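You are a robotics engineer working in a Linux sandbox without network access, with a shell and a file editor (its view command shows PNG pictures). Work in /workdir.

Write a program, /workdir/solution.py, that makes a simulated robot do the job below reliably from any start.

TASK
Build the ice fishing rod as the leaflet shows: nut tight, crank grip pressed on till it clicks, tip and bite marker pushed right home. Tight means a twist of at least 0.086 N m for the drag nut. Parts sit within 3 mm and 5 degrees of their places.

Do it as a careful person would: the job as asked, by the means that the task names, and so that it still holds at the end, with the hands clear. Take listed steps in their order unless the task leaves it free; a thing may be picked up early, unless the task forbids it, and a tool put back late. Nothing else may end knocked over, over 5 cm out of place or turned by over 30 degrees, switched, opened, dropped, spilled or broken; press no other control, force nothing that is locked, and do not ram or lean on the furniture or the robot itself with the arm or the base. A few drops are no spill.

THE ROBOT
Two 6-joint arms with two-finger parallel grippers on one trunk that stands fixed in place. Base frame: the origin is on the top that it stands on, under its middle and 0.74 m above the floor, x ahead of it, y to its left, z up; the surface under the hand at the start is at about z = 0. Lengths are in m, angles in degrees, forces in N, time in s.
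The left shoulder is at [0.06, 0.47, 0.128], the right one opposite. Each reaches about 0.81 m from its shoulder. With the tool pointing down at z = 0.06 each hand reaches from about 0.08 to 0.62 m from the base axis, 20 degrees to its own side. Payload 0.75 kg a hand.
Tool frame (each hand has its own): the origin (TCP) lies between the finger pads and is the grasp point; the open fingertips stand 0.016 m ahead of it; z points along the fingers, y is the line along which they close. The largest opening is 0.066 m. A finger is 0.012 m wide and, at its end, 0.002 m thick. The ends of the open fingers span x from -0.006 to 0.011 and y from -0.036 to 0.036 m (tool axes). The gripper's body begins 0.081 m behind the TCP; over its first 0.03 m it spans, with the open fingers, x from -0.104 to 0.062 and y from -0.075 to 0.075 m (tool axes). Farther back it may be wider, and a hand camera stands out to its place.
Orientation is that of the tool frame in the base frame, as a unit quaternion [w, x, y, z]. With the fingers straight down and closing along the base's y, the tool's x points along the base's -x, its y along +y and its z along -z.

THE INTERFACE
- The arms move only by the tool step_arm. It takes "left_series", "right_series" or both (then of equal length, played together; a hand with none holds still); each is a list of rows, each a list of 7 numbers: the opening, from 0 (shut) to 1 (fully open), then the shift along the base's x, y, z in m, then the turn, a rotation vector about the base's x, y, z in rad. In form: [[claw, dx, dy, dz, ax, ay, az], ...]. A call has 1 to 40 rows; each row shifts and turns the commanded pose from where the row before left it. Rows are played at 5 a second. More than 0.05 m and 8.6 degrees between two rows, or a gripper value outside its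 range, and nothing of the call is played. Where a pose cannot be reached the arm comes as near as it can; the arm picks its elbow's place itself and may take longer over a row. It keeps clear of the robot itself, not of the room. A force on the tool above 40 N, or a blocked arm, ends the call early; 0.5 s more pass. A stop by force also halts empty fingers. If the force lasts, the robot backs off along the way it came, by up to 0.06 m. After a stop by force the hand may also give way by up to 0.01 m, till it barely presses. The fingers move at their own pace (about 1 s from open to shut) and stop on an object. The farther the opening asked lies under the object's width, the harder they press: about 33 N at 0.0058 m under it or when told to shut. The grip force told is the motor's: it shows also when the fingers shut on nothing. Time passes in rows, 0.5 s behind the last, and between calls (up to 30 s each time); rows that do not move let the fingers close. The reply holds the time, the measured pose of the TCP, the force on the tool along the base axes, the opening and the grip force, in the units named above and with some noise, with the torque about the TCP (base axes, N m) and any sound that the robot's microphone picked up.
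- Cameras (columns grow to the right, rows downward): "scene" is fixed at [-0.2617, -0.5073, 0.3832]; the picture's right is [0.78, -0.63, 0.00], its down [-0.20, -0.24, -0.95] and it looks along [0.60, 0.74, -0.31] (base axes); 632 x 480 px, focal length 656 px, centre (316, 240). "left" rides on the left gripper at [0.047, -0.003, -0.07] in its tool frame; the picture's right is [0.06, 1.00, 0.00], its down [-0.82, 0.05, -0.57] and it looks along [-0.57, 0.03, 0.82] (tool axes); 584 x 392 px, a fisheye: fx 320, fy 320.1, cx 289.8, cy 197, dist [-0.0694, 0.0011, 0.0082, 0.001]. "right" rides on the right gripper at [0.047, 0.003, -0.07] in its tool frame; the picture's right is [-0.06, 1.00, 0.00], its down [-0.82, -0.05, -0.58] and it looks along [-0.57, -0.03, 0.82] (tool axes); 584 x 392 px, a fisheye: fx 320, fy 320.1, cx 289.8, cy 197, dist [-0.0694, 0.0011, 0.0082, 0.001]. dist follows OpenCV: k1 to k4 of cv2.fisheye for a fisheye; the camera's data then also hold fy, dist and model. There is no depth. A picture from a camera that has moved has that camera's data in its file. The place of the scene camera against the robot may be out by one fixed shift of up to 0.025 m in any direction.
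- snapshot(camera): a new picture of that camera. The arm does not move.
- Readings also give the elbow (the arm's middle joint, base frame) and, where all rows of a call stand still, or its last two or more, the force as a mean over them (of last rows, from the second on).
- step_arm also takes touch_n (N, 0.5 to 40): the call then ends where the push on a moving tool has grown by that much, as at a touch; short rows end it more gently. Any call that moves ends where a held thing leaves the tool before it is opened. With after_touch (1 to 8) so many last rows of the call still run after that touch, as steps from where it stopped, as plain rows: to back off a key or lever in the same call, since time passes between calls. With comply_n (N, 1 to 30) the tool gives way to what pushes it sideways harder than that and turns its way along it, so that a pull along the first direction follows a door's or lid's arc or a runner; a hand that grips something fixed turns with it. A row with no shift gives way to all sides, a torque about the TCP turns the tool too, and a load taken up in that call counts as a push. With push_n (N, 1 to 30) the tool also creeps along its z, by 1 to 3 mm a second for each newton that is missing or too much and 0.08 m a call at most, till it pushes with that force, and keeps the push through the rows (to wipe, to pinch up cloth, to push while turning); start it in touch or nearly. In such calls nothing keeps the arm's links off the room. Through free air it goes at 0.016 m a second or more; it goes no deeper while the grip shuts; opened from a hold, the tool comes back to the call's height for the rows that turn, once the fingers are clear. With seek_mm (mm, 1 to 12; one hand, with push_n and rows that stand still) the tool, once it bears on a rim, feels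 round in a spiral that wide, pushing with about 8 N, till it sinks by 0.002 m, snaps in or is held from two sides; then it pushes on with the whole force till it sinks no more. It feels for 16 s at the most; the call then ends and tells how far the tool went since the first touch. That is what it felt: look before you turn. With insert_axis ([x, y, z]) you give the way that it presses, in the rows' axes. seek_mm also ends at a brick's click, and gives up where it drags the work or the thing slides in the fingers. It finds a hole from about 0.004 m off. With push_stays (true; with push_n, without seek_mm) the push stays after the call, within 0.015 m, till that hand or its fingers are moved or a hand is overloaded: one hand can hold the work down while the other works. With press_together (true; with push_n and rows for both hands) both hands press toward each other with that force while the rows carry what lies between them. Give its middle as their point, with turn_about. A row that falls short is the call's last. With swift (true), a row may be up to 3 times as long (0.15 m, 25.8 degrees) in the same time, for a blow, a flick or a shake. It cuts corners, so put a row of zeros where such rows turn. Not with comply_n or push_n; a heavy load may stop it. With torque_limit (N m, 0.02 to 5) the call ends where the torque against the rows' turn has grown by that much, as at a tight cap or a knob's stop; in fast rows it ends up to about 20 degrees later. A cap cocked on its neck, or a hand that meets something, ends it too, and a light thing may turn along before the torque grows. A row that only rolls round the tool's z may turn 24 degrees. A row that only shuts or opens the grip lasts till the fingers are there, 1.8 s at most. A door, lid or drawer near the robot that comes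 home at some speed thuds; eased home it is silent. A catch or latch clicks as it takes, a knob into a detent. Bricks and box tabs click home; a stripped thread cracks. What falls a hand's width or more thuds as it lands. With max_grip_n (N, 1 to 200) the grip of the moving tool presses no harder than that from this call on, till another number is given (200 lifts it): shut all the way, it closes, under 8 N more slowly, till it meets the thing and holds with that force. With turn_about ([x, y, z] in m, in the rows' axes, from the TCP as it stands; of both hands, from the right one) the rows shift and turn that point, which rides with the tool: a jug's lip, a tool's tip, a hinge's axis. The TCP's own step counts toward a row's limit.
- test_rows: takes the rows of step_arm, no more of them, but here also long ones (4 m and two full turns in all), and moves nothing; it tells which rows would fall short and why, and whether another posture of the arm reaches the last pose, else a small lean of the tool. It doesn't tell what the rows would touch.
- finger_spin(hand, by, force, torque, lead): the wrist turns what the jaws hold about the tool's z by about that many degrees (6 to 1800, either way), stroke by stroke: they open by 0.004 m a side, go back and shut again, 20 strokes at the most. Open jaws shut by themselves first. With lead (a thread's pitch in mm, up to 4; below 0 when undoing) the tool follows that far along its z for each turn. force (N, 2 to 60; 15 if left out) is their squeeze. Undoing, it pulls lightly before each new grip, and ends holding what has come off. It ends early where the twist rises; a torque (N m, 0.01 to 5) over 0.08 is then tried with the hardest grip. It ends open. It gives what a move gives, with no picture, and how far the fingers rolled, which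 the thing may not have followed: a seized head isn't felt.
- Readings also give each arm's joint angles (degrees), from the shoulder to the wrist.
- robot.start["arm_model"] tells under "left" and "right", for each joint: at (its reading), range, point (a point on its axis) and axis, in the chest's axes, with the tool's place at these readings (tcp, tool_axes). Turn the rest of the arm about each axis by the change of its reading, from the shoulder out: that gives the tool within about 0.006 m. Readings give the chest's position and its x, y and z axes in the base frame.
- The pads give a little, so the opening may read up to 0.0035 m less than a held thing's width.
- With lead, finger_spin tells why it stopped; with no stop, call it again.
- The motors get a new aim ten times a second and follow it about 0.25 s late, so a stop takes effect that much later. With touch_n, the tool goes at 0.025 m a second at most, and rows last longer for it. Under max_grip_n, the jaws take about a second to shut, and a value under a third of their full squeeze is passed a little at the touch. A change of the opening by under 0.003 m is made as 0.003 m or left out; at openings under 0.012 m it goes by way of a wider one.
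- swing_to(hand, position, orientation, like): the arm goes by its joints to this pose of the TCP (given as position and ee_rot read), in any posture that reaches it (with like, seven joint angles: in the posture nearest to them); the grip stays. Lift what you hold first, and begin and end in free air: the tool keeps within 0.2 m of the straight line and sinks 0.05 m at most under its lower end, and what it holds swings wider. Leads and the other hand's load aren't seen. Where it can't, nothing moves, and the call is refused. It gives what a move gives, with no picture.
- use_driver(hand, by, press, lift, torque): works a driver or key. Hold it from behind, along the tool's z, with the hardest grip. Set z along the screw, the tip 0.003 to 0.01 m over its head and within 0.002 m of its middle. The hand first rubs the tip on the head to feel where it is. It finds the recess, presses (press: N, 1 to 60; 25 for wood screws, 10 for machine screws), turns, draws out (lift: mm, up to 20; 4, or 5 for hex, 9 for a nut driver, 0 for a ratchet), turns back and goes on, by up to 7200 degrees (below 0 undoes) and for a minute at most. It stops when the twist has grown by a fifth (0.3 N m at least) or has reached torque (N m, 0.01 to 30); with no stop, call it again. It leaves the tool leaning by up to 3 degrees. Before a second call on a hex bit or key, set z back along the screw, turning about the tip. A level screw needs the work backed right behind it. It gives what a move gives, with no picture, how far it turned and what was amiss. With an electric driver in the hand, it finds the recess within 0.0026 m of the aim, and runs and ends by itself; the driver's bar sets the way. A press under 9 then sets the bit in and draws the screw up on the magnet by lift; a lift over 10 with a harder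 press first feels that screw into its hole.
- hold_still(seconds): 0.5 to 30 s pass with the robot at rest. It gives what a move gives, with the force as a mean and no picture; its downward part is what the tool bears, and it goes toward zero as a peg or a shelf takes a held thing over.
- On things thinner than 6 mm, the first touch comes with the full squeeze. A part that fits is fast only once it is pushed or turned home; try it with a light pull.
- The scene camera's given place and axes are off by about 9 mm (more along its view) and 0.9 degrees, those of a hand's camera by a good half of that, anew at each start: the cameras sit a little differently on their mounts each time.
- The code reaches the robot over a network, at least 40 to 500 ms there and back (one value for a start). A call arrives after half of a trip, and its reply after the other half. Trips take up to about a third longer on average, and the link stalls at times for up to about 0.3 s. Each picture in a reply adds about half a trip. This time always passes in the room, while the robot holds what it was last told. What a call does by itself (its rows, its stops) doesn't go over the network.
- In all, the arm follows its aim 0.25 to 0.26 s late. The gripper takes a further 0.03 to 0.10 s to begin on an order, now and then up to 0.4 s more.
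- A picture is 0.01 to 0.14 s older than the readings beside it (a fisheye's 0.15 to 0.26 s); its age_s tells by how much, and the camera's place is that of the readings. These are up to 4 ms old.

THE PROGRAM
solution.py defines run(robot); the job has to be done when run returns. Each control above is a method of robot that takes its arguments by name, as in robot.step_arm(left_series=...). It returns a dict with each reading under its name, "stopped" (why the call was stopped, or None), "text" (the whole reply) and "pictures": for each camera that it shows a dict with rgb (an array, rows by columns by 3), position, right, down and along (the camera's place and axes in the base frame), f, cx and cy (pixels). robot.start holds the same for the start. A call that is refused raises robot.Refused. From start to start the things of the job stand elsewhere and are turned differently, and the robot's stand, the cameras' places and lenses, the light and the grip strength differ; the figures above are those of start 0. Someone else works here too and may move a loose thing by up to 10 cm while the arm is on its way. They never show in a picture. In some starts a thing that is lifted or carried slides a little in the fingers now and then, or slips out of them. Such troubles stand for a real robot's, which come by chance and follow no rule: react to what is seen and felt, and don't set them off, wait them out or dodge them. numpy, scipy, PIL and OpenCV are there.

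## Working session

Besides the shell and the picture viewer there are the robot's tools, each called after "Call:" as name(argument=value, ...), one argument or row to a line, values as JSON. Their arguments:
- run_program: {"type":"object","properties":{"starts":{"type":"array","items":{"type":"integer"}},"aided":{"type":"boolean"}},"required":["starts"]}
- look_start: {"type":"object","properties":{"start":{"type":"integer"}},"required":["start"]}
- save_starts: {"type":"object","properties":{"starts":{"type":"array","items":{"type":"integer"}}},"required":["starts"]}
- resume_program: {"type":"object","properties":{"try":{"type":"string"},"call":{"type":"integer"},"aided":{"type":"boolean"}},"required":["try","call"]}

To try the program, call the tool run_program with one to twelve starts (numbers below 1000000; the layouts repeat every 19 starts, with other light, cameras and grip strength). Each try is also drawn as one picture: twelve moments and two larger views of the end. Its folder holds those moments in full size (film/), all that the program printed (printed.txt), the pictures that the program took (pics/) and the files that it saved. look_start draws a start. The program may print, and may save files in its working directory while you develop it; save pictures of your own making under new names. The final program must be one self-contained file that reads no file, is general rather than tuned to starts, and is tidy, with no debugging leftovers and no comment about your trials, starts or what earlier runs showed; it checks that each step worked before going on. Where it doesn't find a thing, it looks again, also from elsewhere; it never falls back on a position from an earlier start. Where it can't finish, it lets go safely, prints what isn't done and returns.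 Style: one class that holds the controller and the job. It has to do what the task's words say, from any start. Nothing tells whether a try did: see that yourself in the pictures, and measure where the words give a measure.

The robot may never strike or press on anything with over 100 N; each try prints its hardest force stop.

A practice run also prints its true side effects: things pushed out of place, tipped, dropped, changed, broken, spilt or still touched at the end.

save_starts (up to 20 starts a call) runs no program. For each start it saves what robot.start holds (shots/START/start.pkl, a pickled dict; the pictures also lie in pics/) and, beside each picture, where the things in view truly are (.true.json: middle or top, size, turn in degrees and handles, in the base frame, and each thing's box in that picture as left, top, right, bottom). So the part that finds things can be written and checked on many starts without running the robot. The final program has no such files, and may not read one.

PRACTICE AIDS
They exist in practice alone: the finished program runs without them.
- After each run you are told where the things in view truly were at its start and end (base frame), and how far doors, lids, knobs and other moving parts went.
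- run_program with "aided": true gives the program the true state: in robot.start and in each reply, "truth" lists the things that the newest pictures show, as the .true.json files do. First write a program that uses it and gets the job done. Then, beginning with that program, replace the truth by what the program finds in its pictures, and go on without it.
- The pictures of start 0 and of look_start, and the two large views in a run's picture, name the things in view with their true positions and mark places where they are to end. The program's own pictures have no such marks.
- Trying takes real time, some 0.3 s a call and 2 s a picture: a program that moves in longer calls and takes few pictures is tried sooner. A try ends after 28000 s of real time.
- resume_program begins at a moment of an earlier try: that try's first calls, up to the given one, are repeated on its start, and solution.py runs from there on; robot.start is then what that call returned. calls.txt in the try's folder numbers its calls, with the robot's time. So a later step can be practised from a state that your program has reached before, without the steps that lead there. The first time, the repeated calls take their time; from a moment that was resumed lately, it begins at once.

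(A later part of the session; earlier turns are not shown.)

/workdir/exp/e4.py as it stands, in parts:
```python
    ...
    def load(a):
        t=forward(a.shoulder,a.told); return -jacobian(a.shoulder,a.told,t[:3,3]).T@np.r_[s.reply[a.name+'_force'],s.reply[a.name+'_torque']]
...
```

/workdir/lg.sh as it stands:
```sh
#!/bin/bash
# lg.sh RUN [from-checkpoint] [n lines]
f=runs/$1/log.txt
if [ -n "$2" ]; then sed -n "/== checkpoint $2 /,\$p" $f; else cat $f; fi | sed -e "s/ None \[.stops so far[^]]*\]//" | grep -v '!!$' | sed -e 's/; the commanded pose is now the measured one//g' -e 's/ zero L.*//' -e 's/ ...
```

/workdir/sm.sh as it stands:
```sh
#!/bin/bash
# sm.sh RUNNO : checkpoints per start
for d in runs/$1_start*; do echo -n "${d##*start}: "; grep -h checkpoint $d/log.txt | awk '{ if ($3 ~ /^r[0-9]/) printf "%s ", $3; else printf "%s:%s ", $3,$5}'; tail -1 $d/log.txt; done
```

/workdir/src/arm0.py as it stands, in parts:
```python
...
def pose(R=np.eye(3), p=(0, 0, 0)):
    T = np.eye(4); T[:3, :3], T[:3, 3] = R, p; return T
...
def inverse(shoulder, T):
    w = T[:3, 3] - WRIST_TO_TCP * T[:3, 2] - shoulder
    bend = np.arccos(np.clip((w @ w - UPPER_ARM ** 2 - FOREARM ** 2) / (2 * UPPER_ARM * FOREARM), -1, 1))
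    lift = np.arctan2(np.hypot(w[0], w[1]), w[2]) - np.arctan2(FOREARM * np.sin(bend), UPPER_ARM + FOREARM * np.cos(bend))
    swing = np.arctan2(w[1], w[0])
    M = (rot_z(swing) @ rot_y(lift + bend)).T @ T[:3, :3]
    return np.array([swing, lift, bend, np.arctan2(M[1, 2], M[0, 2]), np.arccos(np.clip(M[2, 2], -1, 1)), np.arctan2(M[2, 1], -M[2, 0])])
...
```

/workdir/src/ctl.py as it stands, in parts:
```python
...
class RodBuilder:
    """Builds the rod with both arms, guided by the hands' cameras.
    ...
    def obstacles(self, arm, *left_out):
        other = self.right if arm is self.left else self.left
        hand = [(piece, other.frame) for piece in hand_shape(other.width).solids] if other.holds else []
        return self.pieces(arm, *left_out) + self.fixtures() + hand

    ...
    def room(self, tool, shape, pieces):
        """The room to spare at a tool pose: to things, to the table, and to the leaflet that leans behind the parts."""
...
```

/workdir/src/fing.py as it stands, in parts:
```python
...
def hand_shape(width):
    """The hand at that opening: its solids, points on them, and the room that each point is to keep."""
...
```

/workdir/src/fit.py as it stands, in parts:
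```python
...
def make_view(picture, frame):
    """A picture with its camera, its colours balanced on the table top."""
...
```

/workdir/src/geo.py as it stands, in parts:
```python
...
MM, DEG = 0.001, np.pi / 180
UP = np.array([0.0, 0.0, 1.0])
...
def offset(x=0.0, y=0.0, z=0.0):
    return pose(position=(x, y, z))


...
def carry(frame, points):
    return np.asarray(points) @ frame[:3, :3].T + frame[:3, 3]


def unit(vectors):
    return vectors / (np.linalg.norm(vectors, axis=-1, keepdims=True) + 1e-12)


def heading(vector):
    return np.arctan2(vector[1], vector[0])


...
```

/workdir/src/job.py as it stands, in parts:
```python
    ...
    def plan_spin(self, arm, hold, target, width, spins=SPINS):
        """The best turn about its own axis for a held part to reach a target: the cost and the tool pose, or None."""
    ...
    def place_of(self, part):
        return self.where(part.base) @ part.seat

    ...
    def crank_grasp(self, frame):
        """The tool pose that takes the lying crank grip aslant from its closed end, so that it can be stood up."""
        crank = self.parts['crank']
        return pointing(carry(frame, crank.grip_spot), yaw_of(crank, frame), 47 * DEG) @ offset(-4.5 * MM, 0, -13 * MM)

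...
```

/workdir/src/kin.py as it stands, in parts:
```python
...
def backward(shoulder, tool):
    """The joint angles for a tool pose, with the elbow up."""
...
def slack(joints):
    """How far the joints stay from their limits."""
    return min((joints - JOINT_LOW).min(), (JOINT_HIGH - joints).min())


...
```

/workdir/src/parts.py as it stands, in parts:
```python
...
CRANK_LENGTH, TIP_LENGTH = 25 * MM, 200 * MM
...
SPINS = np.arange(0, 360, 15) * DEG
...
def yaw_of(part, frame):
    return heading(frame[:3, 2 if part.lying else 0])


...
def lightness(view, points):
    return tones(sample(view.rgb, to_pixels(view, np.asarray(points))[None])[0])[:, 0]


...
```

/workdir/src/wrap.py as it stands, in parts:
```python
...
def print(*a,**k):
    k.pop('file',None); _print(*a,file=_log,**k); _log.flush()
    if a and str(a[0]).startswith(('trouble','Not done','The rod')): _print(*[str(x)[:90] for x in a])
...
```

Call:
run_program(
  starts=[29,30,31,33,36,44,45,46,47,38,39,40],
  aided=true,
)

```text
start 29: the program ran to its end; ended at 932 s after 650 calls; force stops 0; side effects: none; picture: runs/037_start29/film.png
truly, at the start (base frame, m): rod handle middle [0.126, -0.01, 0.02], turned -107.0 degrees; cork washer middle [0.36, 0.035, 0.02], turned -96.0 degrees; red line spool middle [0.107, -0.289, 0.012], turned 18.0 degrees; brass washer middle [0.354, -0.02, 0.019], turned -96.0 degrees; yellow rod tip middle [0.317, -0.21, 0.02], turned -93.0 degrees; bite marker middle [0.273, -0.196, 0.02], turned -93.0 degrees; drag nut middle [0.322, 0.252, 0.007], turned -96.0 degrees; crank grip middle [0.391, 0.271, 0.006], turned -98.0 degrees; parts board middle [0.361, 0.049, 0.012], turned -96.0 degrees; tip rest middle [0.295,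 -0.194, 0.011], turned -93.0 degrees; leaflet middle [0.555, -0.19, 0.133], turned -86.0 degrees; woolly hat middle [0.571, 0.398, 0.093], turned -75.0 degrees
truly, at the end (base frame, m): rod handle middle [0.203, 0.033, 0.02], turned -89.0 degrees; red line spool middle [0.203, 0.0, 0.023], turned 169.0 degrees; brass washer middle [0.203, 0.0, 0.026], turned -69.0 degrees; yellow rod tip middle [0.206, -0.153, 0.013], turned -89.0 degrees; bite marker middle [0.207, -0.264, 0.011], turned -89.0 degrees; drag nut middle [0.204, 0.0, 0.034], turned -147.0 degrees; crank grip middle [0.181, 0.004, 0.038], turned 5.0 degrees; tip rest middle [0.296, -0.194, 0.011], turned -94.0 degrees; woolly hat middle [0.571, 0.398, 0.093], turned -75.0 degrees; leaflet middle [0.555, -0.19, 0.133], turned -86.0 degrees
The rod is built.

start 30: the program ran to its end; ended at 914 s after 637 calls; force stops 0; side effects: none; picture: runs/037_start30/film.png
truly, at the start (base frame, m): rod handle middle [0.26, 0.105, 0.02], turned -148.0 degrees; cork washer middle [0.372, 0.366, 0.02], turned -116.0 degrees; red line spool middle [0.31, -0.203, 0.012], turned -43.0 degrees; brass washer middle [0.348, 0.317, 0.019], turned -116.0 degrees; yellow rod tip middle [0.479, 0.014, 0.02], turned -83.0 degrees; bite marker middle [0.433, 0.02, 0.02], turned -83.0 degrees; drag nut middle [0.377, 0.225, 0.007], turned -179.0 degrees; crank grip middle [0.551, 0.406, 0.006], turned 12.0 degrees; tip rest middle [0.455, 0.026, 0.011], turned -83.0 degrees; leaflet middle [0.636, 0.098, 0.133], turned -90.0 degrees; parts board middle [0.379, 0.38, 0.012], turned -116.0 degrees
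truly, at the end (base frame, m): rod handle middle [0.218, 0.03, 0.02], turned -89.0 degrees; red line spool middle [0.219, -0.003, 0.023], turned 109.0 degrees; brass washer middle [0.218, -0.002, 0.026], turned -42.0 degrees; yellow rod tip middle [0.221, -0.156, 0.013], turned -89.0 degrees; bite marker middle [0.222, -0.267, 0.011], turned -89.0 degrees; drag nut middle [0.218, -0.003, 0.034], turned -13.0 degrees; crank grip middle [0.211, 0.018, 0.038], turned 66.0 degrees; parts board middle [0.379, 0.38, 0.012], turned -116.0 degrees
trouble: no grasp for the crank grip is within reach
The rod is built.

start 31: the program ran to its end; ended at 822 s after 628 calls; force stops 0; side effects: none; picture: runs/037_start31/film.png
truly, at the start (base frame, m): rod handle middle [0.105, 0.172, 0.02], turned 128.0 degrees; cork washer middle [0.357, 0.269, 0.02], turned -86.0 degrees; red line spool middle [0.262, -0.114, 0.012], turned -97.0 degrees; brass washer middle [0.361, 0.214, 0.019], turned -86.0 degrees; yellow rod tip middle [0.339, 0.034, 0.02], turned -103.0 degrees; bite marker middle [0.298, 0.055, 0.02], turned -103.0 degrees; drag nut middle [0.434, 0.214, 0.007], turned 2.0 degrees; crank grip middle [0.475, 0.398, 0.006], turned -7.0 degrees; tip rest middle [0.32, 0.054, 0.011], turned -103.0 degrees; leaflet middle [0.577, 0.108, 0.133], turned -88.0 degrees; parts board middle [0.356, 0.284, 0.012], turned -86.0 degrees
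truly, at the end (base frame, m): rod handle middle [0.202, 0.032, 0.02], turned -91.0 degrees; red line spool middle [0.201, -0.001, 0.023], turned -6.0 degrees; brass washer middle [0.201, -0.001, 0.026], turned -1.0 degrees; yellow rod tip middle [0.197, -0.154, 0.013], turned -92.0 degrees; bite marker middle [0.194, -0.265, 0.011], turned -92.0 degrees; drag nut middle [0.201, -0.001, 0.034], turned 104.0 degrees; crank grip middle [0.223, -0.003, 0.038], turned 61.0 degrees; parts board middle [0.356, 0.284, 0.012], turned -87.0 degrees; ice fishing lure middle [0.58, -0.45, 0.006], turned -88.0 degrees; ice fishing lure middle [0.62, -0.37, 0.006], turned -101.0 degrees; tip rest middle [0.321, 0.054, 0.011], turned -103.0 degrees
The rod is built.

start 33: the program ran to its end; ended at 871 s after 610 calls; force stops 0; side effects: none; picture: runs/037_start33/film.png
truly, at the start (base frame, m): rod handle middle [0.195, 0.165, 0.02], turned -77.0 degrees; cork washer middle [0.371, 0.215, 0.02], turned -87.0 degrees; red line spool middle [0.196, -0.147, 0.012], turned -74.0 degrees; brass washer middle [0.374, 0.16, 0.019], turned -87.0 degrees; yellow rod tip middle [0.445, -0.019, 0.02], turned -64.0 degrees; bite marker middle [0.4, -0.028, 0.02], turned -64.0 degrees; drag nut middle [0.442, 0.118, 0.007], turned 92.0 degrees; crank grip middle [0.437, 0.248, 0.006], turned 131.0 degrees; parts board middle [0.37, 0.23, 0.012], turned -87.0 degrees; tip rest middle [0.418, -0.015, 0.011], turned -64.0 degrees; leaflet middle [0.623, 0.023, 0.133], turned -87.0 degrees; woolly hat middle [0.621, 0.548, 0.093], turned -75.0 degrees
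truly, at the end (base frame, m): rod handle middle [0.227, 0.03, 0.02], turned -91.0 degrees; red line spool middle [0.226, -0.002, 0.023], turned -2.0 degrees; brass washer middle [0.226, -0.002, 0.026], turned 34.0 degrees; yellow rod tip middle [0.224, -0.156, 0.013], turned -91.0 degrees; bite marker middle [0.222, -0.267, 0.011], turned -91.0 degrees; drag nut middle [0.227, -0.003, 0.034], turned -172.0 degrees; crank grip middle [0.249, -0.003, 0.038], turned 7.0 degrees; parts board middle [0.371, 0.229, 0.012], turned -87.0 degrees; woolly hat middle [0.621, 0.548, 0.093], turned -75.0 degrees
trouble: no grasp for the crank grip is within reach
The rod is built.

start 36: the program ran to its end; ended at 1098 s after 853 calls; force stops 0; side effects: none; picture: runs/037_start36/film.png
truly, at the start (base frame, m): rod handle middle [0.269, -0.153, 0.02], turned -88.0 degrees; cork washer middle [0.421, 0.128, 0.02], turned -86.0 degrees; red line spool middle [0.039, -0.169, 0.012], turned -95.0 degrees; brass washer middle [0.425, 0.073, 0.019], turned -86.0 degrees; yellow rod tip middle [0.451, -0.097, 0.02], turned -96.0 degrees; bite marker middle [0.408, -0.081, 0.02], turned -96.0 degrees; drag nut middle [0.28, 0.175, 0.007], turned -132.0 degrees; crank grip middle [0.395, 0.292, 0.006], turned 176.0 degrees; parts board middle [0.42, 0.143, 0.012], turned -86.0 degrees; tip rest middle [0.43, -0.079, 0.011], turned -96.0 degrees; leaflet middle [0.621, -0.131, 0.133], turned -85.0 degrees
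truly, at the end (base frame, m): rod handle middle [0.205, 0.026, 0.02], turned -90.0 degrees; red line spool middle [0.204, -0.007, 0.023], turned 16.0 degrees; brass washer middle [0.204, -0.007, 0.026], turned -165.0 degrees; yellow rod tip middle [0.203, -0.16, 0.013], turned -91.0 degrees; bite marker middle [0.202, -0.271, 0.011], turned -90.0 degrees; drag nut middle [0.204, -0.007, 0.034], turned 148.0 degrees; crank grip middle [0.226, -0.001, 0.038], turned 61.0 degrees; parts board middle [0.419, 0.144, 0.012], turned -86.0 degrees; woolly hat middle [0.621, 0.448, 0.093], turned -75.0 degrees
trouble: the brass washer does not slide down the spindle
trouble: no grasp for the crank grip is within reach
The rod is built.

start 44: the program ran to its end; ended at 812 s after 621 calls; force stops 0; side effects: none; picture: runs/037_start44/film.png
truly, at the start (base frame, m): rod handle middle [0.215, 0.297, 0.02], turned -87.0 degrees; cork washer middle [0.435, 0.204, 0.02], turned -92.0 degrees; red line spool middle [0.216, 0.033, 0.012], turned -156.0 degrees; brass washer middle [0.433, 0.149, 0.019], turned -92.0 degrees; yellow rod tip middle [0.447, -0.056, 0.02], turned -94.0 degrees; bite marker middle [0.404, -0.042, 0.02], turned -94.0 degrees; drag nut middle [0.309, 0.257, 0.007], turned 119.0 degrees; crank grip middle [0.373, 0.342, 0.006], turned 108.0 degrees; ice fishing lure middle [0.63, -0.45, 0.006], turned -88.0 degrees; ice fishing lure middle [0.67, -0.37, 0.006], turned -101.0 degrees; parts board middle [0.435, 0.219, 0.012], turned -92.0 degrees; cloudberry jar middle [0.68, -0.77, 0.053], turned -127.0 degrees; leaflet middle [0.598, 0.159, 0.133], turned -86.0 degrees
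truly, at the end (base frame, m): rod handle middle [0.302, 0.044, 0.02], turned -93.0 degrees; red line spool middle [0.3, 0.011, 0.023], turned 141.0 degrees; brass washer middle [0.3, 0.011, 0.026], turned -139.0 degrees; yellow rod tip middle [0.292, -0.142, 0.013], turned -93.0 degrees; bite marker middle [0.286, -0.253, 0.011], turned -93.0 degrees; drag nut middle [0.3, 0.011, 0.034], turned 88.0 degrees; crank grip middle [0.282, 0.025, 0.038], turned 174.0 degrees; parts board middle [0.435, 0.219, 0.012], turned -92.0 degrees; woolly hat middle [0.62, 0.598, 0.093], turned -75.0 degrees
trouble: stopped in row 1 (left hand): the held thing left the tool; the commanded pose is now the 
The rod is built.

start 45: the program ran to its end; ended at 1035 s after 630 calls; force stops 0; side effects: none; picture: runs/037_start45/film.png
truly, at the start (base frame, m): rod handle middle [0.189, 0.001, 0.02], turned 46.0 degrees; cork washer middle [0.41, 0.152, 0.02], turned -93.0 degrees; red line spool middle [0.065, -0.174, 0.012], turned -95.0 degrees; brass washer middle [0.408, 0.097, 0.019], turned -93.0 degrees; yellow rod tip middle [0.392, -0.156, 0.02], turned -99.0 degrees; bite marker middle [0.35, -0.138, 0.02], turned -99.0 degrees; drag nut middle [0.336, 0.095, 0.007], turned -139.0 degrees; crank grip middle [0.511, 0.162, 0.006], turned -152.0 degrees; parts board middle [0.411, 0.167, 0.012], turned -93.0 degrees; tip rest middle [0.372, -0.137, 0.011], turned -99.0 degrees; leaflet middle [0.583, -0.168, 0.133], turned -85.0 degrees
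truly, at the end (base frame, m): rod handle middle [0.222, 0.032, 0.02], turned -91.0 degrees; red line spool middle [0.222, -0.001, 0.023], turned -4.0 degrees; brass washer middle [0.222, 0.0, 0.026], turned -50.0 degrees; yellow rod tip middle [0.218, -0.154, 0.013], turned -91.0 degrees; bite marker middle [0.216, -0.265, 0.011], turned -91.0 degrees; drag nut middle [0.222, -0.001, 0.034], turned 98.0 degrees; crank grip middle [0.244, -0.003, 0.038], turned 2.0 degrees; parts board middle [0.411, 0.167, 0.012], turned -93.0 degrees; tip rest middle [0.372, -0.137, 0.011], turned -99.0 degrees; woolly hat middle [0.621, 0.448, 0.093], turned -75.0 degrees; leaflet middle [0.583, -0.168, 0.133], turned -85.0 degrees
The rod is built.

start 46: the program ran to its end; ended at 913 s after 650 calls; force stops 0; side effects: none; picture: runs/037_start46/film.png
truly, at the start (base frame, m): rod handle middle [0.203, 0.219, 0.02], turned 6.0 degrees; cork washer middle [0.441, 0.273, 0.02], turned -67.0 degrees; red line spool middle [0.257, -0.094, 0.012], turned 74.0 degrees; yellow rod tip middle [0.442, 0.037, 0.02], turned -78.0 degrees; bite marker middle [0.396, 0.039, 0.02], turned -78.0 degrees; drag nut middle [0.262, 0.337, 0.007], turned 32.0 degrees; crank grip middle [0.339, 0.462, 0.006], turned 160.0 degrees; ice fishing lure middle [0.63, -0.4, 0.006], turned -88.0 degrees; ice fishing lure middle [0.67, -0.32, 0.006], turned -101.0 degrees; parts board middle [0.435, 0.286, 0.012], turned -67.0 degrees; cloudberry jar middle [0.68, -0.72, 0.053], turned -127.0 degrees
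truly, at the end (base frame, m): rod handle middle [0.192, 0.031, 0.02], turned -91.0 degrees; red line spool middle [0.191, -0.002, 0.023], turned 167.0 degrees; brass washer middle [0.191, -0.001, 0.026], turned 134.0 degrees; yellow rod tip middle [0.189, -0.155, 0.013], turned -91.0 degrees; bite marker middle [0.188, -0.266, 0.011], turned -91.0 degrees; drag nut middle [0.191, -0.002, 0.034], turned 1.0 degrees; crank grip middle [0.169, 0.003, 0.038], turned 10.0 degrees; parts board middle [0.435, 0.287, 0.012], turned -67.0 degrees; ice fishing lure middle [0.63, -0.4, 0.006], turned -88.0 degrees
trouble: no grasp for the crank grip is within reach
The rod is built.

start 47: the program ran to its end; ended at 940 s after 625 calls; force stops 0; side effects: none; picture: runs/037_start47/film.png
truly, at the start (base frame, m): rod handle middle [0.187, 0.159, 0.02], turned 126.0 degrees; cork washer middle [0.401, 0.116, 0.02], turned -89.0 degrees; red line spool middle [0.15, -0.032, 0.012], turned 69.0 degrees; brass washer middle [0.402, 0.061, 0.019], turned -89.0 degrees; yellow rod tip middle [0.372, -0.097, 0.02], turned -64.0 degrees; bite marker middle [0.327, -0.107, 0.02], turned -64.0 degrees; drag nut middle [0.4, 0.161, 0.015], turned -89.0 degrees; crank grip middle [0.346, 0.33, 0.006], turned -179.0 degrees; tip rest middle [0.345, -0.094, 0.011], turned -64.0 degrees; leaflet middle [0.57, 0.014, 0.133], turned -88.0 degrees; parts board middle [0.401, 0.131, 0.012], turned -89.0 degrees; woolly hat middle [0.621, 0.448, 0.093], turned -75.0 degrees
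truly, at the end (base frame, m): rod handle middle [0.233, 0.051, 0.02], turned -89.0 degrees; red line spool middle [0.232, 0.018, 0.023], turned 167.0 degrees; brass washer middle [0.232, 0.019, 0.026], turned 156.0 degrees; yellow rod tip middle [0.235, -0.135, 0.013], turned -89.0 degrees; bite marker middle [0.236, -0.246, 0.011], turned -89.0 degrees; drag nut middle [0.233, 0.018, 0.034], turned 6.0 degrees; crank grip middle [0.21, 0.023, 0.038], turned -178.0 degrees; parts board middle [0.401, 0.13, 0.012], turned -89.0 degrees; tip rest middle [0.345, -0.094, 0.011], turned -64.0 degrees; woolly hat middle [0.621, 0.448, 0.093], turned -75.0 degrees
trouble: no grasp for the crank grip is within reach
The rod is built.

start 38: the program ran to its end; ended at 809 s after 580 calls; force stops 0; side effects: none; picture: runs/037_start38/film.png
truly, at the start (base frame, m): rod handle middle [0.166, 0.079, 0.02], turned -108.0 degrees; cork washer middle [0.365, 0.205, 0.02], turned -79.0 degrees; red line spool middle [0.203, -0.164, 0.012], turned 157.0 degrees; brass washer middle [0.375, 0.151, 0.019], turned -79.0 degrees; yellow rod tip middle [0.371, -0.058, 0.02], turned -123.0 degrees; bite marker middle [0.339, -0.025, 0.02], turned -123.0 degrees; drag nut middle [0.229, 0.296, 0.007], turned -95.0 degrees; crank grip middle [0.335, 0.43, 0.006], turned 140.0 degrees; tip rest middle [0.36, -0.033, 0.011], turned -123.0 degrees; leaflet middle [0.567, 0.046, 0.133], turned -88.0 degrees; parts board middle [0.362, 0.219, 0.012], turned -79.0 degrees
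truly, at the end (base frame, m): rod handle middle [0.223, 0.034, 0.02], turned -89.0 degrees; red line spool middle [0.223, 0.001, 0.023], turned -93.0 degrees; brass washer middle [0.223, 0.001, 0.026], turned 0.0 degrees; yellow rod tip middle [0.225, -0.152, 0.013], turned -90.0 degrees; bite marker middle [0.226, -0.263, 0.011], turned -89.0 degrees; drag nut middle [0.224, 0.001, 0.034], turned -168.0 degrees; crank grip middle [0.222, -0.022, 0.038], turned -117.0 degrees; parts board middle [0.362, 0.219, 0.012], turned -79.0 degrees; woolly hat middle [0.571, 0.598, 0.093], turned -75.0 degrees; ice fishing lure middle [0.58, -0.45, 0.006], turned -88.0 degrees; ice fishing lure middle [0.62, -0.37, 0.006], turned -101.0 degrees
The rod is built.

start 39: the program ran to its end; ended at 721 s after 552 calls; force stops 0; side effects: none; picture: runs/037_start39/film.png
truly, at the start (base frame, m): rod handle middle [0.242, 0.128, 0.02], turned -72.0 degrees; cork washer middle [0.39, 0.199, 0.02], turned -85.0 degrees; red line spool middle [0.203, -0.101, 0.012], turned -161.0 degrees; brass washer middle [0.395, 0.144, 0.019], turned -85.0 degrees; yellow rod tip middle [0.364, -0.133, 0.02], turned -90.0 degrees; bite marker middle [0.32, -0.122, 0.02], turned -90.0 degrees; drag nut middle [0.285, 0.288, 0.007], turned 32.0 degrees; crank grip middle [0.165, 0.341, 0.006], turned 77.0 degrees; tip rest middle [0.342, -0.118, 0.011], turned -90.0 degrees; parts board middle [0.389, 0.214, 0.012], turned -85.0 degrees; leaflet middle [0.549, 0.165, 0.133], turned -88.0 degrees; woolly hat middle [0.571, 0.548, 0.093], turned -75.0 degrees
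truly, at the end (base frame, m): rod handle middle [0.226, 0.062, 0.02], turned -91.0 degrees; red line spool middle [0.225, 0.029, 0.023], turned 115.0 degrees; brass washer middle [0.225, 0.029, 0.026], turned 154.0 degrees; yellow rod tip middle [0.224, -0.125, 0.013], turned -91.0 degrees; bite marker middle [0.223, -0.236, 0.011], turned -90.0 degrees; drag nut middle [0.225, 0.029, 0.034], turned 108.0 degrees; crank grip middle [0.216, 0.049, 0.038], turned 152.0 degrees; parts board middle [0.389, 0.214, 0.012], turned -85.0 degrees; woolly hat middle [0.571, 0.548, 0.093], turned -75.0 degrees; tip rest middle [0.342, -0.118, 0.011], turned -90.0 degrees; ice fishing lure middle [0.58, -0.5, 0.006], turned -88.0 degrees; leaflet middle [0.549, 0.165, 0.133], turned -88.0 degrees; ice fishing lure middle [0.62, -0.42, 0.006], turned -101.0 degrees
The rod is built.

start 40: the program ran to its end; ended at 918 s after 611 calls; force stops 0; side effects: none; picture: runs/037_start40/film.png
truly, at the start (base frame, m): rod handle middle [0.177, 0.248, 0.02], turned -58.0 degrees; cork washer middle [0.359, 0.381, 0.02], turned -91.0 degrees; red line spool middle [0.127, 0.008, 0.012], turned 159.0 degrees; brass washer middle [0.358, 0.326, 0.019], turned -91.0 degrees; yellow rod tip middle [0.338, -0.002, 0.02], turned -70.0 degrees; bite marker middle [0.293, -0.007, 0.02], turned -70.0 degrees; drag nut middle [0.388, 0.452, 0.015], turned 111.0 degrees; crank grip middle [0.311, 0.487, 0.006], turned 168.0 degrees; ice fishing lure middle [0.58, -0.4, 0.006], turned -88.0 degrees; parts board middle [0.359, 0.396, 0.012], turned -91.0 degrees; cloudberry jar middle [0.63, -0.72, 0.053], turned -127.0 degrees; leaflet middle [0.558, 0.168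, 0.133], turned -99.0 degrees
truly, at the end (base frame, m): rod handle middle [0.201, 0.022, 0.02], turned -84.0 degrees; red line spool middle [0.205, -0.011, 0.023], turned 157.0 degrees; brass washer middle [0.204, -0.011, 0.026], turned -47.0 degrees; yellow rod tip middle [0.221, -0.163, 0.013], turned -84.0 degrees; bite marker middle [0.233, -0.273, 0.011], turned -84.0 degrees; drag nut middle [0.205, -0.011, 0.034], turned 14.0 degrees; crank grip middle [0.184, -0.002, 0.038], turned 130.0 degrees; parts board middle [0.359, 0.396, 0.012], turned -91.0 degrees; ice fishing lure middle [0.58, -0.4, 0.006], turned -88.0 degrees; leaflet middle [0.558, 0.168, 0.133], turned -99.0 degrees; woolly hat middle [0.57, 0.648, 0.093], turned -75.0 degrees; ice fishing lure middle [0.62, -0.32, 0.006], turned -101.0 degrees
trouble: stopped in row 1 (left hand): the held thing left the tool; the commanded pose is now the 
The rod is built.
```

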